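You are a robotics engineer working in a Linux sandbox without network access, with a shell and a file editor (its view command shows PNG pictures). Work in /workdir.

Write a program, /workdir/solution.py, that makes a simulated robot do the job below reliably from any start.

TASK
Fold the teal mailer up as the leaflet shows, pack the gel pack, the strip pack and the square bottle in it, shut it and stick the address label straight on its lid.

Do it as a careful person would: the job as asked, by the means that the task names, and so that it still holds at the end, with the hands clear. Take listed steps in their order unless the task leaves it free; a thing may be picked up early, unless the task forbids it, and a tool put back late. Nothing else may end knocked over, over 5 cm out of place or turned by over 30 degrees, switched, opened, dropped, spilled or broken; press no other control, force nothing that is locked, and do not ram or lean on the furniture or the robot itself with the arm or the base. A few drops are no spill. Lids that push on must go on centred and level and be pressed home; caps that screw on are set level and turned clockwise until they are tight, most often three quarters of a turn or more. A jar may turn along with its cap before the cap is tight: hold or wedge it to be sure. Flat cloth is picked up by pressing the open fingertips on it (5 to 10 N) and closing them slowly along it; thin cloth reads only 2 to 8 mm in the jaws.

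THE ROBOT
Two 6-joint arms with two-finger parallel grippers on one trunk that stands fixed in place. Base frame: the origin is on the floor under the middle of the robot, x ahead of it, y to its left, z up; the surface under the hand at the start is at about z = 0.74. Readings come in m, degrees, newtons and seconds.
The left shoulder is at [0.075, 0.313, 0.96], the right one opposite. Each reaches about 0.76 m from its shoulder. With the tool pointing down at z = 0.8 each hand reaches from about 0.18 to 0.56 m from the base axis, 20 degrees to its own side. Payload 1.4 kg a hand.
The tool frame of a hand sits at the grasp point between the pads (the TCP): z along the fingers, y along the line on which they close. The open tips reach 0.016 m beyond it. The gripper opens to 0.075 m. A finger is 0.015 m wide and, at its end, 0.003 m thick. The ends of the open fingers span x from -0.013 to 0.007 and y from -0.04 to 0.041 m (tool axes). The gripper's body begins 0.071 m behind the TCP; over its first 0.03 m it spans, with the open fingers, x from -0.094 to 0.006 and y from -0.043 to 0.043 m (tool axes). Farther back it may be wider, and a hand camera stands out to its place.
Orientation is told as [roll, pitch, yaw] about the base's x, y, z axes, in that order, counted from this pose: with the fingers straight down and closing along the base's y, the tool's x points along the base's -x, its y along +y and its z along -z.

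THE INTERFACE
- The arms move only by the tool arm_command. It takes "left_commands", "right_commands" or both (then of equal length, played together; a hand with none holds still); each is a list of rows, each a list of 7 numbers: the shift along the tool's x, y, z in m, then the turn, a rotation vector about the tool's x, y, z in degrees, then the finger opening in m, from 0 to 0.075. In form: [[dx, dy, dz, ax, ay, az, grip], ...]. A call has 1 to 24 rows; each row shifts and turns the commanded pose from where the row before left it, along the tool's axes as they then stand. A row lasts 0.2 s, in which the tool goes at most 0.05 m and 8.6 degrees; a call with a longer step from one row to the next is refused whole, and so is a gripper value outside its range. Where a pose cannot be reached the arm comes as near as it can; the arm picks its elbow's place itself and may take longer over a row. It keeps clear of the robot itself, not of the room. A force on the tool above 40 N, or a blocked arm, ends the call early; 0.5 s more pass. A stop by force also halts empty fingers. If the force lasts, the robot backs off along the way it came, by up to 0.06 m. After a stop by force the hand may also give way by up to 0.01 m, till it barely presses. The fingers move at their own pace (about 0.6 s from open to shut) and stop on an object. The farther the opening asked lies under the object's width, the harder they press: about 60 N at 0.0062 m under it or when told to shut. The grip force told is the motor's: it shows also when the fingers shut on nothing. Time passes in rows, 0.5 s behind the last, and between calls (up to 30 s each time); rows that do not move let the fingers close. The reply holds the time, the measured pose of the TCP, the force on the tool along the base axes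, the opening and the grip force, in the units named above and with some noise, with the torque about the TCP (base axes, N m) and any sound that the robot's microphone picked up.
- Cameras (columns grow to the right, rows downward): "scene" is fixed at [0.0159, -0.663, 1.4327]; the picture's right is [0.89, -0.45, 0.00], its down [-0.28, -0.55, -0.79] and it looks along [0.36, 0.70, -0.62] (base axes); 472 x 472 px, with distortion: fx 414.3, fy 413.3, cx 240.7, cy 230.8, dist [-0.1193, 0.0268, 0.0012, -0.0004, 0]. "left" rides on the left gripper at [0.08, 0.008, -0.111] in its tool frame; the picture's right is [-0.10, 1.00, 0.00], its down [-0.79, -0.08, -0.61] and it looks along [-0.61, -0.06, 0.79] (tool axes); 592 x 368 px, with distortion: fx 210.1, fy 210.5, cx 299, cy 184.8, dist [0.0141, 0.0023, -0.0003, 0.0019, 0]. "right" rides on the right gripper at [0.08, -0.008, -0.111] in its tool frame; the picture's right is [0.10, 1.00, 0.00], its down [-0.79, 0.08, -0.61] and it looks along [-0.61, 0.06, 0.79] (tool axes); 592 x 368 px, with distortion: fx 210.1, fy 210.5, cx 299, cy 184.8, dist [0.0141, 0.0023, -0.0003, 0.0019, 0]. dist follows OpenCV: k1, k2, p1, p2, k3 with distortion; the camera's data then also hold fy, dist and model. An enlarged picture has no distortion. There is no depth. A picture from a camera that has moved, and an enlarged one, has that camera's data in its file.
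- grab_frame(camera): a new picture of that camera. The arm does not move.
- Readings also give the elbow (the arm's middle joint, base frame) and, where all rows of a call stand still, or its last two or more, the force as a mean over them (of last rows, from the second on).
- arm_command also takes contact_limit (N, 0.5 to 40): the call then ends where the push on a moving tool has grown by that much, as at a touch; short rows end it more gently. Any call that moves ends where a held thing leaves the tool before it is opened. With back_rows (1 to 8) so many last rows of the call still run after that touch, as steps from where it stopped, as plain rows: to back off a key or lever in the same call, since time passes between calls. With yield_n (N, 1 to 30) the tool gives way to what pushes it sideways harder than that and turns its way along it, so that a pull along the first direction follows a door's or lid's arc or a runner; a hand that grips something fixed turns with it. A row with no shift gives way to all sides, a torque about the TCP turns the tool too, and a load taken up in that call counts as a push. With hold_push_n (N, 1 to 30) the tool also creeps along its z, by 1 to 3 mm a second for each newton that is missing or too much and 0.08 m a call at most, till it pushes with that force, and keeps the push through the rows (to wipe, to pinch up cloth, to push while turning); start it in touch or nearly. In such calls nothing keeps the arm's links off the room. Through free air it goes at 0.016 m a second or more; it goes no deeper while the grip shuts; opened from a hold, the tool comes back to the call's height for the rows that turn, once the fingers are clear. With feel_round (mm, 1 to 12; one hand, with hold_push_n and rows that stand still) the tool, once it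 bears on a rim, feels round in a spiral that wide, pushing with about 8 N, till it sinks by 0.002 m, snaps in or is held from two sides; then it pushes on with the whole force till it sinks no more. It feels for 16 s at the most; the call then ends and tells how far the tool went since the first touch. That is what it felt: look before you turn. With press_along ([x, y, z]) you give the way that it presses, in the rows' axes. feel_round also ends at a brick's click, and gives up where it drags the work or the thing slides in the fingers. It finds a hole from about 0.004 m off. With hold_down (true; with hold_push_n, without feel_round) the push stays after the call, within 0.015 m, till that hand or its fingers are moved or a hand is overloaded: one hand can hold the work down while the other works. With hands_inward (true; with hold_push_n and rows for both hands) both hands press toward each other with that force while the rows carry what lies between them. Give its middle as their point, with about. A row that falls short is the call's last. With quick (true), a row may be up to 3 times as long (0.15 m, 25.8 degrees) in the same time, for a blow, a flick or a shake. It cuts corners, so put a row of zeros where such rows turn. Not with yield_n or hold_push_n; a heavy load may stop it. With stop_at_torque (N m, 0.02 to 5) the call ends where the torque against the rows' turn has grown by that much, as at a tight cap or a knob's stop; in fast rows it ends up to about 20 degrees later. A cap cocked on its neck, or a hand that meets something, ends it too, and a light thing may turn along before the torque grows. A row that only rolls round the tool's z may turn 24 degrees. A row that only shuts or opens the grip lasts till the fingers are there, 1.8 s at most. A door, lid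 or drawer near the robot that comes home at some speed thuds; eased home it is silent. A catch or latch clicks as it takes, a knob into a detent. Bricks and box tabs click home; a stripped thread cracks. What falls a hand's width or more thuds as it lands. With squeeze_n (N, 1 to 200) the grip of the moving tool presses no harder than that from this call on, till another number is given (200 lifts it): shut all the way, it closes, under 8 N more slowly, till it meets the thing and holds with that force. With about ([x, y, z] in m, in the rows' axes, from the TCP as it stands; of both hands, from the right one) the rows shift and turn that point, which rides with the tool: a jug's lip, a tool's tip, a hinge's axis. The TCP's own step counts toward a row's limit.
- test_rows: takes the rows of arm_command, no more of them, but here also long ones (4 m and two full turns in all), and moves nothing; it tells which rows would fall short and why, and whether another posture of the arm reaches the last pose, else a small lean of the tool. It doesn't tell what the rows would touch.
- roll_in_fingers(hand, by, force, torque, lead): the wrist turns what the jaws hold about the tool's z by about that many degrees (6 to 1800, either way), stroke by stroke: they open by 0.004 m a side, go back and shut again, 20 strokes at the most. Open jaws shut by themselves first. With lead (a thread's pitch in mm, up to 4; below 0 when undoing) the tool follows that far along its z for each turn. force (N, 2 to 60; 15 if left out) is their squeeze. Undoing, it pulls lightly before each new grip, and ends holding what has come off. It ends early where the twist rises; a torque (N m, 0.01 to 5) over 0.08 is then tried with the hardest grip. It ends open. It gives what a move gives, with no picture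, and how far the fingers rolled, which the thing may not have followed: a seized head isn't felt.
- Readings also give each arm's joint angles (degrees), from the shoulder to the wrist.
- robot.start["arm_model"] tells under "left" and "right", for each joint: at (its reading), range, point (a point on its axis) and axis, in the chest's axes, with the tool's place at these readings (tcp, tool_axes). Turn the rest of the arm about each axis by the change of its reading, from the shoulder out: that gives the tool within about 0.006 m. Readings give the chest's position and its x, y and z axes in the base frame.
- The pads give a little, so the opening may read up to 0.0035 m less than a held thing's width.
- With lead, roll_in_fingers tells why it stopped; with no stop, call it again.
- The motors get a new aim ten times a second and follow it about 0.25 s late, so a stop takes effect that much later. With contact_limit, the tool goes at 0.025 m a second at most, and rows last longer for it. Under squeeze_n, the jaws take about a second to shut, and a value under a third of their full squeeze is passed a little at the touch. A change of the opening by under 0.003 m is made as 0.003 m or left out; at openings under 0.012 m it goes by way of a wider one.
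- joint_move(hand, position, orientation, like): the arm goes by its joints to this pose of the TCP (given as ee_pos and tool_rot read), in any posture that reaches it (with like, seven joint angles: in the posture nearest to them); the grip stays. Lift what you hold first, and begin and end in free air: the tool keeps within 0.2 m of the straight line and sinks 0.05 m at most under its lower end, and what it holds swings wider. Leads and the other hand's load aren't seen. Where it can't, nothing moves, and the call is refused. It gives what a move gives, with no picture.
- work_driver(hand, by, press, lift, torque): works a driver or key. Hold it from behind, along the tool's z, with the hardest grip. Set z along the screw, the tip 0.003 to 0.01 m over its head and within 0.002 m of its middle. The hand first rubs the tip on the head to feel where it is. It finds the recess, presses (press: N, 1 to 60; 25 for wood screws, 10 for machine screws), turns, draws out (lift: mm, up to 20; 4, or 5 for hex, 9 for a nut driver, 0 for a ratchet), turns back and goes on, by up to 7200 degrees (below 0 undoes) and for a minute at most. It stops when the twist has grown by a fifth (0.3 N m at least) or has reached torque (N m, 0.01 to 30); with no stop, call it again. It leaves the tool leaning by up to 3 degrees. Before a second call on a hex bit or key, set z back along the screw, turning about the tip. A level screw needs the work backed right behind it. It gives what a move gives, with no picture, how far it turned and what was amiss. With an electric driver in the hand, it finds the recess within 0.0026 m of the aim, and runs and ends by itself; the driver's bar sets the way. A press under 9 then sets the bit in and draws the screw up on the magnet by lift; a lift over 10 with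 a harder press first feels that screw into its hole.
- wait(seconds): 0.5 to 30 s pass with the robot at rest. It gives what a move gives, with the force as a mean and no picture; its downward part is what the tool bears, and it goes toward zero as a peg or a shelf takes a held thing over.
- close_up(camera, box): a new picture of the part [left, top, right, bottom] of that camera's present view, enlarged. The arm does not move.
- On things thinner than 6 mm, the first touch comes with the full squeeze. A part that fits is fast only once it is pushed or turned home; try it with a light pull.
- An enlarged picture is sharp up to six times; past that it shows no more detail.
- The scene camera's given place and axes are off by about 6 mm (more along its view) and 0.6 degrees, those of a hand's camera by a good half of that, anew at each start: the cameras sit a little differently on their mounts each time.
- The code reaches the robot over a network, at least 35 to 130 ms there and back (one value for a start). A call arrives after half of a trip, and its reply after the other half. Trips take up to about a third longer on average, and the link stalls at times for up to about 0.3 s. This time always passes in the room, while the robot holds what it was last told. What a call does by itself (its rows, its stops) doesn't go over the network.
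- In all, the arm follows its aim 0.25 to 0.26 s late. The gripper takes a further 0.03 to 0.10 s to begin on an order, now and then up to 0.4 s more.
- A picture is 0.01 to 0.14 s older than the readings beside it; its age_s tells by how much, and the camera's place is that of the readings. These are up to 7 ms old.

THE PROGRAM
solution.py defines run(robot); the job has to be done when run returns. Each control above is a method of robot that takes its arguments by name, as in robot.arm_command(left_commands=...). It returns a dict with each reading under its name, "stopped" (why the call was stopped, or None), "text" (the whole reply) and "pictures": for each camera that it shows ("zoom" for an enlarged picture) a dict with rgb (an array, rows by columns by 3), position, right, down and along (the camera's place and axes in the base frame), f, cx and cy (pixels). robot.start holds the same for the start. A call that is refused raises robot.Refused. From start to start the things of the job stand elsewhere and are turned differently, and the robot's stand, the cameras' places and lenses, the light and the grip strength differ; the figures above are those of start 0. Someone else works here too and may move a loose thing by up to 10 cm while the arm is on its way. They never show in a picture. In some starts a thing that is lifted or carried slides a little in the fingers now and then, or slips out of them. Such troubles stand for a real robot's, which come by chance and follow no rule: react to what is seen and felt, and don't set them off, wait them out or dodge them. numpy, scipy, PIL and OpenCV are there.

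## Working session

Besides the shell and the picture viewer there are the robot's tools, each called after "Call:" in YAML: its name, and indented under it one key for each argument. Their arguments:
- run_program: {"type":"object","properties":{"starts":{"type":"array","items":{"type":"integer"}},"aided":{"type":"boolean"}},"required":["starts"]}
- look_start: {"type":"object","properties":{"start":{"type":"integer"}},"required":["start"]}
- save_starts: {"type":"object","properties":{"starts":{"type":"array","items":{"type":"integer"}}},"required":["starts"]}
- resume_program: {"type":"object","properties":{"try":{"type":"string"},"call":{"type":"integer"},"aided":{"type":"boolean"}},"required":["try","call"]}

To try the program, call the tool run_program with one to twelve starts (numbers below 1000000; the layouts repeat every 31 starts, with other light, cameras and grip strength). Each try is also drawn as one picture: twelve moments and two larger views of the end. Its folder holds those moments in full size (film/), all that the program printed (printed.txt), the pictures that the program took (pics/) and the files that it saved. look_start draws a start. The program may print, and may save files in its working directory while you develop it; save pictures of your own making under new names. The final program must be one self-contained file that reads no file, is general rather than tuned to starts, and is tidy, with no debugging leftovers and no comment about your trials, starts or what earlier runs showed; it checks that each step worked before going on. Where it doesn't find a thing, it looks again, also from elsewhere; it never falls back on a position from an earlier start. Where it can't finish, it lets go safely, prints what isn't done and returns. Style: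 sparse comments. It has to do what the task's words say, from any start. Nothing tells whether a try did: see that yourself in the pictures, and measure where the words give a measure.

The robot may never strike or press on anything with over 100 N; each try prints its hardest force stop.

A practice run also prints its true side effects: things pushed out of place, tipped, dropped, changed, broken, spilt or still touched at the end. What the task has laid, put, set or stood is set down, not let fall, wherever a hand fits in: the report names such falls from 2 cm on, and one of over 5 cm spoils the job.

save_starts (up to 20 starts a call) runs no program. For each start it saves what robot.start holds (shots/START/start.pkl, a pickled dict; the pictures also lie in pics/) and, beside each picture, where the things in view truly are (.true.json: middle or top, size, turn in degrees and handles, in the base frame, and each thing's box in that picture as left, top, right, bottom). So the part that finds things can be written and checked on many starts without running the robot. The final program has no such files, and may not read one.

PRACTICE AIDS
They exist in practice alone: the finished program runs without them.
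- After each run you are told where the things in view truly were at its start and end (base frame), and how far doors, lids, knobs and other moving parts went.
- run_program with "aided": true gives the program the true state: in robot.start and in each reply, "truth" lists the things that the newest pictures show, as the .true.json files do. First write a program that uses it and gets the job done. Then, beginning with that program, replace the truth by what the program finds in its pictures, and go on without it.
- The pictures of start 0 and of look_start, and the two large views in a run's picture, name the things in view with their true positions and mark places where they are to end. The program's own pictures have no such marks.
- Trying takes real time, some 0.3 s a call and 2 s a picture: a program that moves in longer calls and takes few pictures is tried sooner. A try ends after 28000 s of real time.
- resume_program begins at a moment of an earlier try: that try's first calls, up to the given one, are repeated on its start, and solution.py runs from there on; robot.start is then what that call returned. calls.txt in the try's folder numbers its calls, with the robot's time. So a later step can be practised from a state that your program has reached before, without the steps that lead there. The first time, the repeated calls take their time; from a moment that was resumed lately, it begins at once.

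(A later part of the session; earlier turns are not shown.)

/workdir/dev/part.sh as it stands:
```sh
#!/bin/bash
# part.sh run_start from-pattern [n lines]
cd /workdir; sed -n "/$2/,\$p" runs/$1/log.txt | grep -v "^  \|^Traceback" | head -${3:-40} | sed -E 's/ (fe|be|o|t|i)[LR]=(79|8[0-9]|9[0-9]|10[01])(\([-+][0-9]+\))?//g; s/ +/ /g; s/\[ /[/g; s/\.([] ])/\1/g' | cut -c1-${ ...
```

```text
truly, at the start (base frame, m): teal mailer middle [0.474, 0.003, 0.741], turned -87.0 degrees; gel pack middle [0.664, 0.285, 0.748], turned 114.0 degrees; teal mailer inside top [0.478, 0.004, 0.743], turned -87.0 degrees; strip pack middle [0.473, 0.314, 0.748], turned -19.0 degrees; square bottle middle [0.421, 0.43, 0.755], turned -115.0 degrees; address label middle [0.517, -0.391, 0.815], turned -56.0 degrees; teal mailer right front ear middle [0.398, -0.119, 0.741], turned to -0.0 degrees (shut 90.0, open 0.0); teal mailer front wall middle [0.392, 0.0, 0.741], turned to 0.0 degrees (shut 90.0, open 0.0); teal mailer right outer wall middle [0.48, -0.124, 0.741], turned to -0.0 degrees (shut 90.0, open 0.0); teal mailer right wall top middle [0.482, -0.156, 0.741], turned to 0.0 degrees (shut 90.0, open 0.0); teal mailer left front ear middle [0.388, 0.118, 0.741], turned to -0.0 degrees (shut 90.0, open 0.0); teal mailer right inner wall middle [0.483, -0.188, 0.741], turned to 0.0 degrees (shut 90.0, open 0.0); teal mailer left inner wall middle [0.466, 0.195, 0.741], turned to 0.0 degrees (shut 90.0, open 0.0); teal mailer left wall top middle [0.467, 0.163, 0.741], turned to 0.0 degrees (shut 90.0, open 0.0); teal mailer left outer wall middle [0.469, 0.131, 0.741], turned to -0.0 degrees (shut 90.0, open 0.0); teal mailer right back ear middle [0.561, -0.111, 0.741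], turned to 0.0 degrees (shut 90.0, open 0.0)
truly, at the end (base frame, m): teal mailer middle [0.413, 0.0, 0.741], turned -81.0 degrees; address label middle [0.415, -0.024, 0.799], turned -81.0 degrees; teal mailer left wall top middle [0.398, 0.094, 0.8], turned to 85.8 degrees (shut 90.0, open 0.0); teal mailer right wall top middle [0.429, -0.094, 0.8], turned to 82.0 degrees (shut 90.0, open 0.0); teal mailer right front ear middle [0.399, -0.099, 0.769], turned to 89.5 degrees (shut 90.0, open 0.0); teal mailer left front ear middle [0.368, 0.088, 0.769], turned to 89.5 degrees (shut 90.0, open 0.0); teal mailer left outer wall middle [0.398, 0.097, 0.771], turned to 89.5 degrees (shut 90.0, open 0.0); teal mailer right outer wall middle [0.429, -0.098, 0.771], turned to 89.6 degrees (shut 90.0, open 0.0); teal mailer left inner wall middle [0.399, 0.09, 0.772], turned to 93.5 degrees (shut 90.0, open 0.0); teal mailer right inner wall middle [0.428, -0.091, 0.772], turned to 97.2 degrees (shut 90.0, open 0.0); teal mailer left lid wing middle [0.401, 0.081, 0.777], turned to 103.3 degrees (shut 90.0, open 0.0); label feeder middle [0.548, -0.37, 0.777], turned -55.0 degrees; teal mailer front wall middle [0.36, -0.009, 0.77], turned to 89.3 degrees (shut 90.0, open 0.0); teal mailer tuck flap middle [0.363, -0.009, 0.769], turned to 88.2 degrees (shut 90.0, open 0.0); teal mailer lid middle [0.414, 0.0, 0.797], turned to 91.4 degrees (shut 90.0, open 0.0); teal mailer back wall middle [0.466, 0.008, 0.771], turned to 91.1 degrees (shut 90.0, open 0.0)
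truly, parts that move: teal mailer right front ear turns from 90 (shut) to 0 (open) degrees: -0 at the start, -51.7 to 141.3 on the way, 89.5 at the end; teal mailer front wall turns from 90 (shut) to 0 (open) degrees: 0 at the start, 0 to 154.3 on the way, 89.3 at the end; teal mailer right outer wall turns from 90 (shut) to 0 (open) degrees: -0 at the start, -0.1 to 90.5 on the way, 89.6 at the end; teal mailer right wall top turns from 90 (shut) to 0 (open) degrees: 0 at the start, 0 to 99.5 on the way, 82 at the end; teal mailer left front ear turns from 90 (shut) to 0 (open) degrees: -0 at the start, -51.7 to 158.6 on the way, 89.5 at the end; teal mailer right inner wall turns from 90 (shut) to 0 (open) degrees: 0 at the start, 0 to 104.6 on the way, 97.2 at the end; teal mailer left inner wall turns from 90 (shut) to 0 (open) degrees: 0 at the start, 0 to 107.2 on the way, 93.5 at the end; teal mailer left wall top turns from 90 (shut) to 0 (open) degrees: 0 at the start, 0 to 99.3 on the way, 85.8 at the end
The mailer is folded, packed, shut and labelled.
```

```bash
cd /workdir; for d in runs/135_*; do echo == $d; grep -E "\] (shows|done|lid |miss |nudged|missed|route)|   !" $d/log.txt | sed -E 's/ +/ /g; s/\[ /[/g; s/\.([] ])/\1/g; s/TRUE label.*//' | cut -c1-150; done | head -150
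```

```text
== runs/135_start124
[283] lid taken 20 0 2.2 2.6
[394] ! arm_command stopped in row 7 (right hand): the held thing left the tool; the comma []
[404] ! arm_command ['heard: click, click']
[406] ! arm_command stopped in row 9 (right hand): the held thing left the tool; the comma []
[487] ! arm_command stopped in row 7 (left hand): the held thing left the tool; the comman []
[492] ! arm_command ['heard: click, click']
[494] ! arm_command stopped in row 9 (left hand): the held thing left the tool; the comman []
[538] shows gel pack 0.55 gel[-17 -4 11]0 str[-344 339 8]-42 squ[-409 255 15]-10
[558] shows strip pack 0.94 gel[-17 -4 11]0 str[-22 -4 28]0 squ[-409 255 15]-10
[579] shows square bottle 0.3 str[-23 -4 28]0 squ[50 8 18]0
[706] lid 96 91
[715] nudged 14.23 err [0.9 10.5 -0 ] 0.6 oR=90(+1) tL=88(+2) iL=91(-1) feR=90(+0) feL=90(+0) oL=90(+0) tR=79(+11) iR=100(-10) front=90(+1) beR=90(+0)
[731] hover [45.2 -42.4 82 37.3 28 22.6 -55 20.3 24.2 -46.9 -48.5 85.7] [0 -1 -0.8] [34.8 -30.4 -3.2] 
[736] hover [50.2 -20.9 72.4 44.7 49.2 12.5 -47.7 42.9 12.4 -42 -25.3 74.7] [-0 0.1 0 ] [36.9 -29.1 -3.5] 
[738] 
[740] 
[744] miss [1.6 -1.2 2.2] 0.24 
[750] 
[759] 
[764] 
[771] miss [1.6 -1.5 1.9] 0.17 
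[772] done [1.7 -1.5] 0.17 
== runs/135_start125
[106] lid taken 20 0 2.4 2.4
[119] ! arm_command stopped in row 4 (left hand): the arm was blocked; the commanded pose []
[224] ! arm_command stopped in row 7 (right hand): the held thing left the tool; the comma []
[231] ! arm_command stopped in row 8 (right hand): the held thing left the tool; the comma ['heard: click, click']
== runs/135_start129
[151] lid taken 22 0 2.2 2.4
[242] ! arm_command stopped in row 7 (right hand): the held thing left the tool; the comma []
[249] ! arm_command stopped in row 8 (right hand): the held thing left the tool; the comma ['heard: click, click']
[337] ! arm_command stopped in row 7 (left hand): the held thing left the tool; the comman []
[341] ! arm_command ['heard: click, click']
[344] ! arm_command stopped in row 10 (left hand): the held thing left the tool; the comma []
[388] shows gel pack 0.53 gel[-18 -2 11]0 str[-281 408 8]-11 squ[-348 326 15]-41
[408] shows strip pack 0.93 gel[-18 -2 11]0 str[-19 -3 28]0 squ[-348 326 15]-41
[432] shows square bottle 0.22 gel[-18 -2 11]0 str[-25 -4 28]0 squ[49 10 18]-1
[518] ! arm_command stopped in row 4 (right hand): the held thing left the tool; the comma []
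[563] lid 95 91
[576] nudged 8.94 err [7.4 -7.6 0 ] -1.1 iL=86(+4) tL=94(-4) oL=90(+1) feL=90(+0) beL=90(+0) front=90(-0) feR=90(+0) wL=103(-13) back=91(-1) oR=90(+1)
[593] hover [46.1 -49.3 78.1 46.1 31.7 34.3 -46.1 31.2 32.6 -46.1 -49.6 77.1] [-0 1 2.3] [32.7 -26.4 1.3] 
[598] hover [50.6 -35.6 51.8 46.2 45.2 7.6 -46 40.8 7.8 -41.5 -39.9 52.4] [0 -0.2 -0.1] [33.9 -25 1.5] 
[603] hover [51 -33 52.7 46.9 47.8 8.4 -45.3 43.7 8.2 -41.2 -36.8 53.2] [-0 0.1 0.3] [33.8 -25.5 2.6] 
[605] 
[607] 
[611] miss [1.5 1.2 2 ] 0.08 
[617] 
[627] 
[633] 
[640] miss [1.9 -1.1 1.6] -0.61 
[641] done [1.4 -1.1] -0.61 
== runs/135_start130
[129] lid taken 22 0 2.2 2.6
[142] ! arm_command stopped in row 4 (left hand): the arm was blocked; the commanded pose []
[148] ! arm_command stopped in row 4 (left hand): the arm was blocked; the commanded pose []
[151] ! arm_command ["left hand out of reach, approached as far as the arm can: row 2 (row 2: the arm would meet the robot's body; short by 0.003 m an
[253] ! arm_command stopped in row 6 (right hand): the held thing left the tool; the comma []
[260] ! arm_command stopped in row 9 (right hand): the held thing left the tool; the comma ['heard: click, click']
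[346] ! arm_command stopped in row 6 (left hand): the held thing left the tool; the comman []
[355] ! arm_command ['heard: click, click']
[358] ! arm_command stopped in row 10 (left hand): the held thing left the tool; the comma []
[404] shows gel pack 0.55 gel[-19 -4 11]0 str[-428 273 8]27 squ[-323 214 15]-35
[424] shows strip pack 0.98 gel[-19 -4 11]0 str[-25 -3 28]0 squ[-323 214 15]-35
[444] shows square bottle 0.23 gel[-20 -4 11]1 str[-26 -4 28]0 squ[49 9 18]-2
[487] route left 3.4 [1 95 249 50 15 50] 14 10l.reach[-0 57 56 85 -49 53]=3 11l.reach[2 60 54 86 -50 65]=1
[530] ! arm_command stopped in row 3 (right hand): the held thing left the tool; the comma []
[552] ! arm_command stopped in row 1 (right hand): the held thing left the tool; the comma []
[576] lid 95 91
[591] hover [48.5 -42.5 81.2 41 30.5 25.2 -51.5 22.2 24.8 -43.6 -48.1 85 ] [-0 0.2 -1 ] [32.9 -32.7 -2 ] 
[596] hover [50.6 -23.9 67.1 43.3 47.8 9.4 -49 41 10.9 -41.5 -29.2 70.9] [-0 -1 -0.4] [34.3 -32.5 -2 ] 
[601] hover [50.4 -23 68.2 44.9 49 10.7 -47.7 42.8 9.8 -41.9 -27.2 70.4] [0 0.5 0.2] [34.5 -32.8 -1.9] 
[603] 
[605] 
[609] miss [1.5 0.7 1.7] 0.18 
[615] 
[624] 
[629] 
[636] miss [2 1.2 1 ] -0.11 
[637] done [1.9 1.2] -0.11 
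== runs/135_start132
[164] lid taken 22 0 2.2 2.5
[270] ! arm_command stopped in row 7 (right hand): the held thing left the tool; the comma []
[280] ! arm_command ['heard: click, click']
[366] ! arm_command stopped in row 6 (left hand): the held thing left the tool; the comman []
[373] ! arm_command ['heard: click, click']
[415] shows gel pack 0.49 gel[-16 -6 11]0 str[-299 395 8]21 squ[-427 231 15]-8
[448] shows strip pack 1.0 gel[-16 -6 11]0 str[-25 -5 28]0 squ[-427 231 15]-8
[469] shows square bottle 0.32 gel[-17 -5 11]0 str[-26 -5 28]0 squ[45 7 18]-1
[553] ! arm_command stopped in row 3 (right hand): the held thing left the tool; the comma []
[575] ! arm_command stopped in row 1 (right hand): the held thing left the tool; the comma []
[599] lid 95 91
[608] nudged 13.42 err [-4.9 -8.6 0 ] 1.1 beR=90(+0) iL=92(-2) oR=90(+0) tL=87(+3) tR=89(+1) oL=90(+1) iR=91(-1) feL=90(+0) wR=103(-13) feR=90(+0) beL
[624] hover [48.6 -37.1 81 36.9 34 23.4 -54.7 22.6 27.1 -42.9 -47.1 86.5] [-0 -2.3 -3.5] [33 -33.9 -4.3] 
[629] hover [52 -22.6 70 48.3 48.8 11.7 -44.1 44.9 11.6 -40.2 -25 72.1] [0 0 1.3] [32.7 -33.7 -5 ] 
[631] 
[633] 
[637] miss [0.4 0 1.7] -0.35 
[643] 
[653] 
[659] 
[666] miss [0.2 -0.3 1.8] -0.18 
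[667] done [0.1 -0.3] -0.18 
== runs/135_start133
[145] lid taken 22 0 2.4 2.4
[246] ! arm_command stopped in row 7 (right hand): the held thing left the tool; the comma []
[253] ! arm_command ['heard: click, click']
[335] ! arm_command stopped in row 6 (left hand): the held thing left the tool; the comman []
[344] ! arm_command ['heard: click, click']
[347] ! arm_command stopped in row 10 (left hand): the held thing left the tool; the comma []
[391] shows gel pack 0.46 gel[-17 -5 11]1 str[-349 342 8]-38 squ[-409 256 15]-38
[411] shows strip pack 0.99 gel[-17 -5 11]1 str[-24 -5 28]1 squ[-409 256 15]-38
[432] shows square bottle 0.26 gel[-21 -6 11]1 str[-26 -6 28]1 squ[47 6 18]0
[530] ! arm_command stopped in row 2 (right hand): the held thing left the tool; the comma []
[562] lid 96 91
[583] hover [55.3 -49.2 80.2 47.2 21.8 21.9 -47 14.3 23.8 -35.7 -47.4 94.5] [-0 -1.2 1.5] [25.7 -25.3 1.8] 
[588] hover [55.3 -14.3 73.6 43.8 49.7 8.1 -48.1 39.4 13 -36.3 -22.2 81.2] [0 -3 -2.1] [26.8 -24.1 -1.1] 
[593] hover [55.2 -16.6 75.5 41.9 49.4 12.7 -49.7 37.1 18.7 -35.9 -24.5 86.3] [0 -3.7 -3.5] [24.9 -22.3 -1.3] 
[598] hover [49.8 -17.7 74.6 44.3 48.5 11 -47.8 41.5 11.4 -42.1 -20.4 79.7] [0 -0.3 -0.7] [25.7 -21.7 -0.9] 
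[600] 
[602] 
[606] miss [-1.9 4 0.8] 3.31 
[611] miss [-3.5 2 0.9] 0.43 
[617] 
[628] 
[634] 
[641] miss [-4.2 -2.2 2.3] 0.24 
[642] done [-4 -2.2] 0.24 
== runs/135_start134
[128] lid taken 20 0 2.1 2.5
[141] ! arm_command stopped in row 4 (left hand): the arm was blocked; the commanded pose []
[147] ! arm_command stopped in row 4 (left hand): the arm was blocked; the commanded pose []
[148] ! arm_command stopped in row 3 (left hand): the arm was blocked; the commanded pose []
[237] ! arm_command stopped in row 7 (right hand): the held thing left the tool; the comma []
[244] ! arm_command stopped in row 9 (right hand): the held thing left the tool; the comma ['heard: click, click']
[330] ! arm_command stopped in row 6 (left hand): the held thing left the tool; the comman []
[335] ! arm_command ['heard: click, click']
[337] ! arm_command stopped in row 9 (left hand): the held thing left the tool; the comman []
[381] shows gel pack 0.54 gel[-16 -3 11]0 str[-262 250 8]-37 squ[-277 354 15]23
[401] shows strip pack 0.99 gel[-16 -3 11]0 str[-21 -3 28]-1 squ[-277 354 15]23
[421] shows square bottle 0.22 gel[-18 -4 11]0 str[-23 -4 28]-1 squ[50 10 18]-1
[508] ! arm_command stopped in row 4 (right hand): the held thing left the tool; the comma []
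[530] ! arm_command stopped in row 1 (right hand): the held thing left the tool; the comma []
[554] lid 96 91
[569] hover [46.9 -35.8 79.4 34.3 36.5 23.1 -57.8 24.8 26.2 -44.9 -45.7 85.4] [-0 -1.9 -3.1] [33.5 -36.6 -2.9] 
[574] hover [50.7 -22.3 67.7 44.1 49.1 9.1 -48.5 43.4 10.5 -41.7 -27.3 70.1] [0 -0.8 0.4] [36.2 -36.6 -2.8] 
[576] 
[578] 
[582] miss [0.5 1.1 2.3] 1.77 
[588] 
```

```bash
cd /workdir; W=230 dev/part.sh 135_start125 "SAVED right" 60; tail -22 runs/135_start125/log.txt | cut -c1-160; cat src/f_fold.py
```

```text
[247] taken [0.406, 0.142, 0.741] -86.0 t0 wL=1 feR=90 tR=84 iR=96 oR=90 beR=90 lid=2 front=88 | r at [95.2 -8.9 32.1] goal [95.  -6.5 33.5] F [ -0.2   1.1 -13.
[248] Traceback (most recent call last):
  File "solution.py", line 2673, in work
    step()
    ~~~~^^
  File "solution.py", line 1792, in fold_sides
    self.let_go(self.left, 40, 85)
    ~~~~~~~~~~~^^^^^^^^^^^^^^^^^^^
  File "solution.py", line 1264, in let_go
    self.go(arm, in_reach(arm, backed(arm.goal, back)))
    ~~~~~~~^^^^^^^^^^^^^^^^^^^^^^^^^^^^^^^^^^^^^^^^^^^^
  File "solution.py", line 1005, in go
    return self.body.move({arm: list(path)}, **options)
           ~~~~~~~~~~~~~~^^^^^^^^^^^^^^^^^^^^^^^^^^^^^^
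  File "solution.py", line 270, in move
    tracks = {arm: [(arm.sent, arm.grip)] + arm.commands(s[1:] + s[-1:] * rest) for arm, s in stations.items()}
                                            ~~~~~~~~~~~~^^^^^^^^^^^^^^^^^^^^^^^
  File "solution.py", line 215, in commands
    raise Failure(f'the {self.name} arm cannot reach far enough')
<run_path>.Failure: the left arm cannot reach far enough

[255] real 837.08 cpu 28.37
# ---------------------------------------------------------------- folding

def family(name):
    """A panel and all that hangs on it."""
    return [name] + [n for child in CREASES if PANELS[child][0] == name for n in family(child)]


def side_parts(s):
    return family(('outer', s)) + [('front ear', s), ('back ear', s)]


class Pinch:
    """Where the fingertips hold a panel: this far along its crease and from it, slanting toward the crease's end."""

    def __init__(self, name, flip, along, radius, slant):
        _, at, out, _ = PANELS[name]
        side = abs(np.cross(out, Z))
        z = -out * cos(slant) - side * sin(slant)
        self.name, self.flip, self.along, self.radius, self.slant = name, flip, along, radius, slant
        double = name[0] == 'outer'
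        self.local = pose(at + side * along + out * radius + double * 3.3 * Z, np.c_[np.cross(flip * Z, z), flip * Z, z])
        self.touch = side_parts(name[1]) if double else family(name)

    def aim(self, place, folds, grip=0, press=0, back=0):
        T = backed(place @ frames(folds)[self.name] @ self.local, back)
        return Aim(T, grip, -Z * press, {**folds, 'place': place}, () if grip else self.touch)

    def seen(self, sight, T):
        """The pinch that a hand at T really has."""
        parent, at, out, _ = PANELS[self.name]
        side = abs(np.cross(out, Z))
        T = inv(sight.place @ frames(sight.folds)[parent]) @ T
        p = T[:3, 3] - at
        return Pinch(self.name, self.flip, p @ side, np.hypot(p @ out, p[2]), -np.degrees(np.arcsin(T[:3, 2] @ side)))


def tipped(place, angle):
    """The mailer tipped up about its front crease."""
    return place @ about(vec(0, -54, 0), X * angle)


class Folder(Mover):
    EAR_STANCES = {-1: (28, 0, 160, 0, 150), 1: (38, 0, 180, 0, 145)}
    # The inner fingertip's x and z, the hand's roll and opening, and the folds of the outer wall and the rest.
    ROLL = np.array([(234, 12, 38, 0, 0, 0), (194, 11, 42, 0, 11, 12), (188, 30, 42, 0, 20, 16), (164, 50, 36, 0, 35, 25),
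                     (130, 70, 32, 42, 58, 25), (98, 81, 29, 68, 88, 20), (73, 78, 26, 66, 90, 60),
                     (52, 68, 20, 62, 90, 85), (54, 48, 12, 55, 90, 110), (62, 30, 4, 44, 90, 135),
                     (70, 19, 0, 35, 90, 150), (87, 38, 0, 16, 90, 178)], float)
    ROLL_AGAIN = np.vstack([ROLL[:4], [(130, 84, 38, 75, 50, 115), (95, 84, 38, 75, 60, 115), (66, 82, 38, 62, 80, 115),
                                       (57, 76, 34, 53, 90, 115), (57, 50, 16, 46, 90, 120)], ROLL[9:]])
    grip, misfit = None, np.eye(4)

    def arm_at(self, s):
        return self.right if s > 0 else self.left

    def covering(self, shots):
        """The place, roughly, at which the mailer best covers the teal in the pictures."""
        place, folds = self.sight.place, self.sight.folds
        offset = climb(lambda d: sum(shot.overlap(place @ flat(*d * (6, 6, 3), 0), folds) for shot in shots), 3, (4, 2, 1))
        return place @ flat(*offset * (6, 6, 3), 0)

    def look(self, *arms, moved=0):
        """Fits the mailer to new pictures; searches for it where it doesn't lie as expected."""
        sight, best = self.sight, (-1,)
        if moved:
            sight.expect_place(sight.place, moved)
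        before = sight.x.copy(), sight.P.copy()
        for _ in range(3):
            shots = [sight.zoom('scene', np.vstack(list(self.card({}).values())), 8 + moved / 2)]
            shots += [sight.shoot(arm.name) for arm in arms]
            share = sight.fit(shots, [r for r in (30, 24, 18) if r < 2 * moved] + [14, 10, 6, 4, 3])
            best = max(best, (share, sight.x.copy(), sight.P.copy()), key=lambda fit: fit[0])
            place = self.covering(shots)
            change = inv(sight.place) @ place
            log('look', share, change[:2, 3], err(self))
            if np.linalg.norm([*change[:2, 3], 2 * bearing(change[:, 0])]) < (17.9 if share > 0.4 else 5):
                break
            sight.keep(*before)
            sight.expect_place(place, 12)
            moved = max(moved, 12)
        sight.keep(*best[1:])
        return best[0]

    def let_go(self, arm, width=36, back=45):
        self.go(arm, Aim(arm.goal, arm.grip), Aim(arm.goal, width), rest=2)
        self.go(arm, in_reach(arm, backed(arm.goal, back)))

    def follow(self, arm, aim_at, stops, effort, most):
        """Goes through the stops against a crease, each time with as much more effort as the last step lacked.

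        The aims' pushes are those for each newton of effort along the way.
        """
        for stop in stops:
            aim = aim_at(stop)
            ahead = unit((aim.T - aim_at(stop - 1).T)[:3, 3])
            aim.push *= effort
            self.go(arm, aim, speed=90)
            lag = (arm.goal - arm.at)[:3, 3] @ ahead
            effort = float(np.clip(effort + 0.9 * arm.stiffness(ahead) * lag, 0.5, most))
            if stop == stops[-1]: log('follow', stop, lag, effort, state(self, arm))
        return effort

    def steer(self, arm, aim_at, stops, effort, most, sure=True):
        """Goes through the stops against a crease, with as much push as it takes to get to each.

        The aims' pushes give the way in which the effort is expected.
        """
        aside = np.zeros(3)
        for stop in stops:
            for attempt in range(7):
                aim = aim_at(stop)
                ahead = unit(aim.push)
                aim.push = ahead * effort + aside
                self.go(arm, aim, speed=70)
                lag = (aim_at(stop).T - arm.at)[:3, 3]
                more, behind = 0.8 * arm.push_for(lag), lag @ ahead
                effort = float(np.clip(effort + more @ ahead + 0.3 * attempt * (behind > 3), 0, most))
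                aside += more - ahead * (more @ ahead)
                aside *= min(1, most / 2 / (np.linalg.norm(aside) + 1e-9))
                if behind < 3.5 and np.linalg.norm(lag - behind * ahead) < 4:
                    break
            log('steer', stop, attempt, self.sight.place[:3, :3].T @ lag, effort, self.sight.place[:3, :3].T @ aside)
            if behind > 7 and sure:
                raise Failure('a crease does not give')
            aside /= 2
        return effort

    def pry_pose(self, flip, x, pitch, roll, shift=0, rise=0):
        """Open fingers, one tip at the front wall's edge and one on the floor; a roll below 0 lifts the second."""
        R = turn(X * -roll) @ turn(Y * pitch) @ turn(Z * 90 * (1 - flip)) @ DOWN
        across = turn(X * -roll) @ Y * 37.5
        edge = vec(x, shift - 111.3, rise)
        return self.sight.place @ pose(edge + (across if roll < -2.3 else vec(0, 75, 3) - across), R)

    def pry_front(self, clear=245):
        """Catches the front wall's edge with one fingertip and levers it up about the other, which holds the floor down."""
        def prying(side, flip, half, x, pitch, roll):
            return [{self.arm_at(side): Aim(self.pry_pose(flip, half * x, pitch, *where), 75, -Z * press, touch=family('front'))}
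                    for where, press in (((-8, -10, 35), 0), ((0,), 20), ((roll,), 20))]

        side, flip, half, x, pitch, most = self.plan(prying, (45, 0, 28), (22, 22, 8), SIGNS[3])
        arm = self.arm_at(side)

        def at(*where):
            return self.pry_pose(flip, half * x, pitch, *where)

        def pressing(roll, grip, drive=6, press=25, share=1.0):
            T = about(apply(level, Y * flip * 37.5), self.way(-X) * (roll + 2.3)) @ level
            return Aim(T, grip, self.way((0, drive, -press)), twist=np.cross(T[:3, 1] * flip * 39, -Z * press * share))

        self.travel(arm, Aim(at(-8, -10, 35), 75), rest=1)
        self.look(arm, moved=6)
        self.go(arm, at(-8, -10, 10), Aim(at(-8, -10), 75, -Z * 2), Aim(at(-8, 7), 75, self.way((0, 1, -2))), speed=30, rest=1)
        cramped = clear - apply(self.sight.place, Y * -111)[0]
        if cramped > 15:
            self.go(arm, Aim(at(-8, cramped + 10), 75, self.way((0, 1, -2))), at(-8, cramped, 40), speed=40)
            self.sight.expect_place(self.sight.place @ pose(Y * (cramped + 8)), 1)
            return self.look(arm, moved=16)
        shift = (arm.at - at(-8))[:3, 3] @ self.way(Y)
        self.go(arm, Aim(at(-2.3, shift), 75, self.way((0, 1.5, -16))), speed=30, rest=2)
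        level, reached = arm.at, 0
        self.go(arm, pressing(-2.3, 75, share=0.9), rest=1)
        self.go(arm, pressing(-2.3, 0, share=0.9), rest=3, squeeze_n=11)
        for roll, press in ((3, 25), (8, 24), (14, 22), (20, 22), (most, 22)):
            if self.go(arm, pressing(roll, 0, press=press), spin=20, again=0)['stopped'] or arm.width < 50:
                break
            reached = roll
        log('pry', reached, arm.width)
        self.go(arm, Aim(pressing(reached, 0).T, 75, -Z * 12), rest=3, squeeze_n=200)
        self.go(arm, pressing(reached, 0).T, at(0, -5, 45))
        front = self.sight.folds['front']
        self.sight.expect('front', max(front, 0.5 * (front + 1.2 * reached - 8)), 5)
        self.sight.expect_place(self.sight.place @ pose(Y * max(0, shift)), 1)
        self.look(arm, moved=8)

    def front_aims(self, flip, along, slant):
        """Steep open fingers come down before the raised front wall, move on till its edge touches them, and shut."""
        place, front = self.sight.place, self.sight.folds['front']
        steep = max(front, min(front + 35, 65))
        depth = min(27, (57.3 * sin(front) - 5 * cos(steep) - 6 * abs(sin(slant))) / sin(steep))
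        pinch = Pinch('front', flip, along, 57.3 - depth, slant)
        shut = shifted(pinch.aim(place, {'front': steep}).T,
                       57.3 * self.way((0, cos(steep) - cos(front), sin(front) - sin(steep))))
        wide = shifted(shut, 17 * self.way((0, sin(steep), cos(steep))))
        before = shifted(wide, self.way(-Y) * 12)
        return pinch, steep, [Aim(T, grip, touch=family('front')) for T, grip in (
            (backed(before, 45), 38), (before, 38), (shifted(wide, self.way(Y) * 3), 38), (shut, 0))]

    def take_front(self, arm, *stance):
        pinch, steep, aims = self.front_aims(*stance)
        self.travel(arm, aims[0])
        self.go(arm, *aims[1:], speed=50, rest=3)
        self.go(arm, pinch.aim(self.sight.place, {'front': steep}, press=6), speed=50, rest=2)
        log('front taken', steep, pinch.radius, arm.width)
        if not 1 < arm.width < 4.5:
            self.let_go(arm)
            return None
        return pinch, steep

    def carrying(self, pinch, there, angles, press, count):
        """Aims that slide the mailer to a place while the front wall's fold goes from one angle to another."""
        return [pinch.aim(blend(self.sight.place, there, t), {'front': np.interp(t, (0, 1), angles)}, press=press)
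                for t in np.linspace(0, 1, count)]

    def cranking(self, flip, along, slant, *there):
        pinch = Pinch('front', flip, along, 33, slant)
        aims = [pinch.aim(flat(*there), {'front': front}, press=press) for front, press in ((60, 0), (100, 8), (156, 16))]
        aims[-1].T = shifted(aims[-1].T, Z * 12)
        return [{self.left: aim} for aim in aims]

    def bring_front(self, goal):
        """Takes the front wall with either hand, bends it up and slides the mailer toward this place."""
        def bringing(side, flip, half, along, slant, *there):
            pinch, steep, aims = self.front_aims(flip, half * along, slant)
            aims = aims[:3:2] + self.carrying(pinch, flat(*there), (steep, 90), 7, 4) + [pinch.aim(flat(*there), {'front': 62})]
            return [{self.arm_at(side): aim} for aim in aims]

        side, flip, half, along, slant, *there = self.plan(bringing, (42, 0, *goal), (20, 25, 60, 120, 70), SIGNS[3], 4)
        arm, there = self.arm_at(side), flat(*there)
        taken = self.take_front(arm, flip, half * along, slant)
        if taken:
            pinch, steep = taken
            self.go(arm, *self.carrying(pinch, there, (steep, 90), 7, 9), speed=100, rest=1)
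            self.go(arm, *[pinch.aim(there, {'front': a}, press=4) for a in (75, 62)])
            self.let_go(arm)
            self.sight.expect_place(there, 6)
            self.sight.expect('front', 50, 8)
        self.park(arm)
        self.look(self.left, self.right, moved=14)

    def crank_front(self):
        """Folds the front wall so far over that it springs back to upright."""
        arm = self.left

        def cranking(flip, along, slant, *there):
            return [{arm: aim} for aim in self.front_aims(flip, along, slant)[2][:3:2]] + self.cranking(flip, along, slant, *there)

        start = self.sight.place
        flip, along, slant, *there = self.plan(cranking, (-38, -8, *start[:2, 3], bearing(start[:, 0])), (18, 15, 50, 60, 25),
                                               SIGNS[1], 4)
        taken, there = self.take_front(arm, flip, along, slant), flat(*there)
        if taken:
            pinch, steep = taken
            self.go(arm, *self.carrying(pinch, there, (steep, 70), 3, 4), rest=1)
            self.sight.expect_place(there, 6)
            self.go(arm, *[pinch.aim(there, {'front': a}, press=8 + max(0, a - 110) / 5) for a in np.linspace(80, 156, 9)], rest=1)
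            snap(self, 'over', arm=arm)
            self.robot.wait(seconds=30)
            self.go(arm, *[pinch.aim(there, {'front': a}, press=(a - 80) / 6) for a in range(145, 84, -10)])
            self.let_go(arm)
            self.sight.expect('front', 85, 8)
            for s in (1, -1):
                self.sight.expect(('front ear', s), -28, 8)
        self.park(arm)
        self.look(self.left, self.right, moved=8)

    def fold_front(self):
        goal = self.plan(self.cranking, (-38, -8, max(self.edge + 80, 400), -40, -45), (18, 15, 80, 100, 35), SIGNS[1])[3:]
        for attempt in itertools.count():
            place, front = self.sight.place, self.sight.folds['front']
< truncated lines 283-362 >
...t('lid', 10, 7)
        self.look(right, moved=12)
        place, self.grip = self.sight.place, self.grip.seen(self.sight, left.at)
        log('pinch', self.grip.along, self.grip.radius, self.grip.slant)
        effort = self.follow(left, folding, (76, 88, 95), effort, 9)
        self.follow(left, lambda angle: folding(angle, True), (95,), effort, 6)
        snap(self, 'held', ('scene',), arm=left)
        self.sight.expect('back', 92, 5)
        self.go(right, Aim(right.goal, 0), backed(right.goal, 70))
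        self.park(right)
        most = max(angle for angle in range(110, 142, 2) if angle == 110 or left.room(folding(angle).T) > 2)
        self.follow(left, lambda angle: folding(angle, True), [*np.linspace(107, most, 4), most], effort, 7)
        snap(self, 'over', ('scene',), arm=left)
        self.robot.wait(seconds=20)
        self.go(left, *[self.grip.aim(place, {'back': angle}, press=8) for angle in range(most - 10, 94, -10)],
                self.grip.aim(place, {'back': 90}, press=8), rest=1)
        self.sight.expect('back', 85, 7)
        self.sight.expect('lid', 4, 7)
        self.look(right, moved=12)
        self.grip = self.grip.seen(self.sight, left.at)
        log('pinch', self.grip.along, self.grip.radius, self.grip.slant)

    def fold_back(self):
        for _ in range(3):
            self.lift_to_lid()
            if self.grip:
                break
            self.park(self.left)
            self.park(self.right)
            self.look(self.left, self.right, moved=14)
        else:
            raise Failure('the lid cannot be taken')
        for back in (40, 80, 80):
            self.crank_back(back)
            if self.sight.folds['back'] > 80 and self.sight.folds['lid'] < 11:
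                return
        if self.sight.folds['back'] < 70:
            raise Failure('the back wall does not stay up')

    def holding(self, place, press=12, lift=0, back=90):
        """The hand that holds the lid or a finished side wall presses the mailer on the table."""
        folds = {'back': back, 'lid': 0} if self.grip.name == 'lid' else {self.grip.name: 90}
        aim = self.grip.aim(shifted(place @ self.misfit, Z * lift), folds)
        aim.push, aim.holds_on = -press * place[:3, :3] @ (0, cos(back), sin(back)), True
        return aim

    def ear_aim(self, place, s, t, angle, lean, yaw, toward, last_yaw, last_toward):
        wall, share = 'back' if t > 0 else 'front', np.clip(angle / 160, 0, 1)
        spoke, ahead = (vec(cos(a), -t * sin(a), 0) for a in (angle, angle + 90))
        leaning = about(vec(0, t * 54, HALF), X * t * (self.sight.folds[wall] - 90))
        p = vec(95, t * 54, 22) + (36 + max(0, -angle) / 4) * spoke - 7 * ahead
        p[1] = apply(leaning, p)[1]
        T = place @ sided(s, hand(p, yaw + share * (last_yaw - yaw), lean, toward + share * (last_toward - toward)))
        name = wall + ' ear', s
        return Aim(T, 0, place[:3, :3] @ (ahead * (s, 1, 1)), {name: max(-28, angle)}, (name, wall) if angle > -40 else ())

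    def ear_scenes(self, place, s, t, *stance):
        aims = [self.ear_aim(place, s, t, angle, *stance) for angle in (-52, 30, 100, 155)]
        return [{self.arm_at(s): aim} for aim in [Aim(backed(aims[0].T, 45), 0, folds=aims[0].folds)] + aims]

    def fold_ear(self, s, t, leaning):
        """Sweeps an ear inward with the shut fingers; they jam if the mailer gives way, and then begin again."""
        arm, name = self.arm_at(s), ('back ear' if t > 0 else 'front ear', s)

        def sweeping(*stance):
            return self.ear_scenes(self.sight.place, s, t, *stance)

        def aim_at(angle):
            return self.ear_aim(self.sight.place, s, t, angle, *stance)

        for _ in range(4):
            stance = self.plan(sweeping, self.EAR_STANCES[t], (14, 40, 40, 40, 40))
            above, behind = (scene[arm] for scene in sweeping(*stance)[:2])
            self.travel(arm, above, Aim(behind.T, 0))
            self.follow(arm, aim_at, (-10, 25, 60, 95, 125, 150, 150), 1, 5)
            jammed = arm.lag > 14
            self.robot.wait(seconds=5)
            back = [aim_at(angle).T for angle in (125, 95, 65, 30)[:3 + jammed]]
            self.go(arm, *back, backed(back[-1], 50))
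            self.sight.expect(name, *(50, 20) if jammed else (85, 10))
            keep_shots(self, 'ear', [self.sight.shoot(arm.name)]); log('ear', s, t, ang(name))
            if not jammed:
                return
            self.steady(self.arm_at(-s), leaning, 3)
        raise Failure('an ear does not fold in')

    def right_front(self, s):
        """Pushes the front wall upright, so that its ear lies low enough for the side wall to close over it."""
        arm, place = self.arm_at(s), self.sight.place

        def pushing(x, yaw, lean, toward):
            return [{arm: Aim(place @ sided(s, hand((x, y, z), yaw, lean, toward)), 0, self.way((0, push, 0)), touch=touch)}
                    for y, z, push, touch in ((-80, 85, 0, ()), (-80, 38, 0, ()), (-57, 38, 2, ('front', ('front ear', s))))]

        above, before, pushed = (scene[arm] for scene in self.plan_scenes(pushing, (70, 0, 15, 130), (20, 40, 15, 50)))
        self.travel(arm, above, before)
        self.go(arm, pushed, speed=60, rest=3)
        self.go(arm, before, above)
        self.sight.expect('front', 90, 4)

    def side_aim(self, place, s, stage, y, pitch, table=ROLL):
        x, z, roll, grip, outer, rest = (np.interp(stage, 10 * np.arange(len(table)), column) for column in table.T)
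        R = turn(Y * roll) @ turn(X * pitch * min(1, stage / 40)) @ turn(Z * 90) @ DOWN
        T = place @ sided(s, pose(vec(x, y, z) + turn(Y * roll) @ X * grip / 2, R))
        push = vec(-s, 0, 0) if stage < 65 else vec(-s / 2, 0, -1) if stage < 75 else -Z
        return Aim(T, grip, place[:3, :3] @ push, {('outer', s): outer, ('top', s): rest / 2, ('inner', s): rest / 2},
                   side_parts(s))

    def side_scenes(self, place, s, *stance):
        return [{self.arm_at(s): self.side_aim(place, s, stage, *stance)} for stage in (0, 40, 70, 110)]

    def raise_strip(self, s, stance):
        """One hand lifts the mailer and sets its side strip down on the other's fingers, which raise it."""
        arm, holder, by_lid = self.arm_at(s), self.arm_at(-s), self.grip.name == 'lid'

        def aim_at(stage):
            return self.side_aim(self.sight.place, s, stage, *stance)

        for lift in (55, 70, 85):
            place = self.sight.place
            self.travel(arm, Aim(shifted(aim_at(0).T, Z * 30), 0), aim_at(0).T)
            self.go(holder, self.holding(place @ about(X * -98 * s, Y * -6 * s * by_lid), 0, lift + 15 * by_lid), rest=1)
            self.go(arm, aim_at(10).T, speed=80)
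            snap(self, 'lifted', (arm.name,), arm=arm)
            self.go(holder, self.holding(place, 0), self.holding(place))
            for name, angle in aim_at(10).folds.items():
                self.sight.expect(name, angle, 4)
            self.steady(holder)
            snap(self, 'under', (arm.name,), arm=arm)
            effort = self.follow(arm, aim_at, (20, 30, 40), 1.5, 8)
            shot = self.sight.shoot(arm.name)
            lying, raised = (shot.overlap(self.sight.place, {**self.sight.folds, **aim_at(stage).folds}) for stage in (0, 40))
            log('strip', lying, raised, ang(('outer', s)))
            if raised > lying:
                return effort
            self.go(arm, aim_at(30).T, Aim(shifted(aim_at(0).T, Z * 40), 0))
            for name in aim_at(0).folds:
                self.sight.expect(name, 0, 2)
            self.steady(holder)
        raise Failure('a side strip does not come up')

    def roll_side(self, s):
        arm, place, table = self.arm_at(s), self.sight.place, self.ROLL

        def rolling(*stance):
            return self.side_scenes(place, s, *stance)

        def aim_at(stage):
            return self.side_aim(self.sight.place, s, stage, *stance, table)

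        stance = self.plan(rolling, (0, 30), (12, 15))
        effort = self.raise_strip(s, stance)
        for _ in range(3):
            effort = self.steer(arm, aim_at, (50, 60, 70), effort, 10, sure=False)
            if arm.lag < 9:
                self.follow(arm, aim_at, (80, 90, 100), min(effort, 4), 4)
            snap(self, 'rolled', (arm.name,), arm=arm)
            if arm.lag < 12 and self.latch_side(arm, s, stance[1]):
                return
            table, effort = self.ROLL_AGAIN, 2
            self.go(arm, Aim(arm.at, 50), Aim(shifted(arm.at, Z * (TABLE + 95 - arm.at[2, 3])), 50), squeeze_n=200)
            self.go(arm, Aim(shifted(aim_at(40).T, Z * 45), 75), Aim(aim_at(40).T, 75))
            for name in aim_at(40).folds:
                self.sight.expect(name, 50, 12)
            self.steady(self.arm_at(-s))
        raise Failure('a side wall does not click home')

    def straddling(self, s, pitch, grip, roll=0, press=0, z=13):
        """The fingers astride a side wall; rolled about its top, the inner tip pushes the inner wall outward."""
        upright = pose((99.8 - min(grip, 24) / 2, 0, z), turn(X * pitch) @ turn(Z * 90) @ DOWN)
        T = self.sight.place @ sided(s, about(vec(99.8, 0, 59.5), Y * -roll) @ upright)
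        return Aim(T, grip, -Z * press, {('outer', s): 90, ('top', s): 82, ('inner', s): 98}, side_parts(s))

    def latch_side(self, arm, s, pitch):
        """Eases the inner wall's tabs over the floor, so slowly that they drop into their slots, and presses them home."""
        clicks = self.body.clicks
        self.go(arm, self.straddling(s, pitch, 35, z=15))
        self.go(arm, *[self.straddling(s, pitch, grip, press=-3) for grip in (31, 27, 23, 19, 14)], rest=2)
        tab(self, arm, s, 'narrow')
        for roll, press in ((13, 3), (15, 5), (17, 3), (15, 8)):
            self.go(arm, self.straddling(s, pitch, 14, 7), spin=8)
            self.go(arm, self.straddling(s, pitch, 14, roll, press), spin=2.2, rest=2)
            tab(self, arm, s, f'roll{roll}')
            self.go(arm, self.straddling(s, pitch, 14, roll / 2, 7), self.straddling(s, pitch, 14), spin=4)
            tab(self, arm, s, 'back')
            if self.body.clicks > clicks:
                break
        self.go(arm, Aim(arm.at, 36), rest=1)
        x = abs(apply(inv(self.sight.place), arm.at[:3, 3])[0]) - 2
        top = self.sight.place @ sided(s, pose((x, 0, 62), turn(X * pitch) @ turn(Z * 90) @ DOWN))
        self.go(arm, Aim(shifted(top, Z * 20), 36), Aim(shifted(top, Z * 20), 0), rest=3)
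        self.go(arm, shifted(top, Z * 5), top, speed=25)
        for push in (5, 10, 15):
            if arm.at[2, 3] > TABLE + 50:
                self.go(arm, Aim(top, 0, -Z * push), rest=2)
        self.go(arm, top, shifted(top, Z * 20))
        tab(self, arm, s, 'pressed')
        return self.body.clicks > clicks

    def take_side(self, s):
        arm, place = self.arm_at(s), self.sight.place

        def taking(along, slant):
            pinch = Pinch(('outer', s), 1, along, 32, slant)
            return [{arm: pinch.aim(place, {('outer', s): 90}, 36, back=back)} for back in (45, 0)]

        along, slant = self.plan(taking, (-5, -25), (15, 20))
        self.travel(arm, *[scene[arm] for scene in taking(along, slant)])
        self.grip, self.misfit = Pinch(('outer', s), 1, along, 32, slant), np.eye(4)
        self.go(arm, self.holding(place, 0), self.holding(place, 0), rest=2)
        self.go(arm, self.holding(place))
        snap(self, 'taken', (arm.name,), arm=arm)

    def carry(self, holder, place, back=90, rounds=1):
        start = self.sight.place
        change = inv(start) @ place
        if np.linalg.norm(change[:2, 3]) > 8 or abs(bearing(change[:, 0])) > 3:
            self.go(holder, *[self.holding(blend(start, place, t), 0, 6) for t in np.linspace(0, 1, 6)], rest=1)
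            self.go(holder, self.holding(place, 2), self.holding(place))
            self.sight.expect_place(place, 8)
        self.steady(holder, back, rounds)

    def steady(self, holder, back=90, rounds=5):
        """Looks how the held mailer stands, and takes the kink out of back wall and lid."""
        by_lid, kink = self.grip.name == 'lid', 5
        for left in range(rounds, 0, -1):
            held = self.sight.place @ self.misfit
            self.go(holder, self.holding(self.sight.place, back=back), rest=1)
            self.sight.expect('back', back - np.clip(kink / 2, -3, 10) * by_lid, 7 if by_lid else 2)
            self.sight.expect('lid', 4, 7)
            self.look(self.other(holder), moved=7)
            self.misfit = inv(self.sight.place) @ held
            if not by_lid:
                return
            # The lid is not always in view; the hand that holds it tells its place too.
            felt = (inv(self.sight.place) @ holder.at - self.grip.aim(np.eye(4), {'back': back, 'lid': 0}).T)[1, 3]
            kink = 0.7 * felt + 0.3 * 58 * (cos(self.sight.folds['back']) - cos(back))
            log('kink', felt, kink, ang('back'))
            self.sight.expect('back', back - kink, 3)
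            if -4 < kink < 2.5 or left == 1:
                return
            self.misfit = self.misfit @ pose(-Y * np.clip(kink, -10, 15))

    def fold_side(self, s):
        arm, holder = self.arm_at(s), self.arm_at(-s)
        leaning = 80 if self.grip.name == 'lid' else 90

        def tucking(*there):
            return [{**scene, holder: self.holding(flat(*there), back=leaning)} for t in (-1, 1)
                    for scene in self.ear_scenes(flat(*there), s, t, *self.EAR_STANCES[t])[1::3]]

        def rolling(pitch, *there):
            return [{**scene, holder: self.holding(flat(*there))} for scene in self.side_scenes(flat(*there), s, 0, pitch)[::3]]

        there = self.plan(tucking, (max(self.edge + 85, 360), -10 * s, -90 + 15 * s), (50, 140, 25))
        self.carry(holder, flat(*there), leaning, 3)
        self.fold_ear(s, -1, leaning)
        self.steady(holder, leaning, 3)
        self.fold_ear(s, 1, leaning)
        self.steady(holder, rounds=2)
        self.right_front(s)
        save(self, f'ears{s}')
        there = self.plan(rolling, (30, *there), (15, 60, 160, 25))[1:]
        if np.linalg.norm(there[:2] - self.sight.place[:2, 3]) > 25:
            self.park(arm)
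        self.carry(holder, flat(*there), rounds=3)
        self.roll_side(s)
        for name in side_parts(s):
            self.sight.expect(name, 90, 1)
        self.sight.expect('front', 88, 2)

    def fold_sides(self):
        self.fold_side(1)
        self.take_side(1)
        self.let_go(self.left, 40, 85)
        self.park(self.left)
        save(self, 'right')
        self.fold_side(-1)
        self.sight.expect('front', 90, 1)
        self.park(self.left)

    def set_tray(self, place):
        """The right hand, which holds a side wall, sets the mailer in a place and leaves it."""
        self.carry(self.right, place)
        self.let_go(self.right, 30, 50)
        self.park(self.right)
        self.look(self.left, self.right, moved=6)
```

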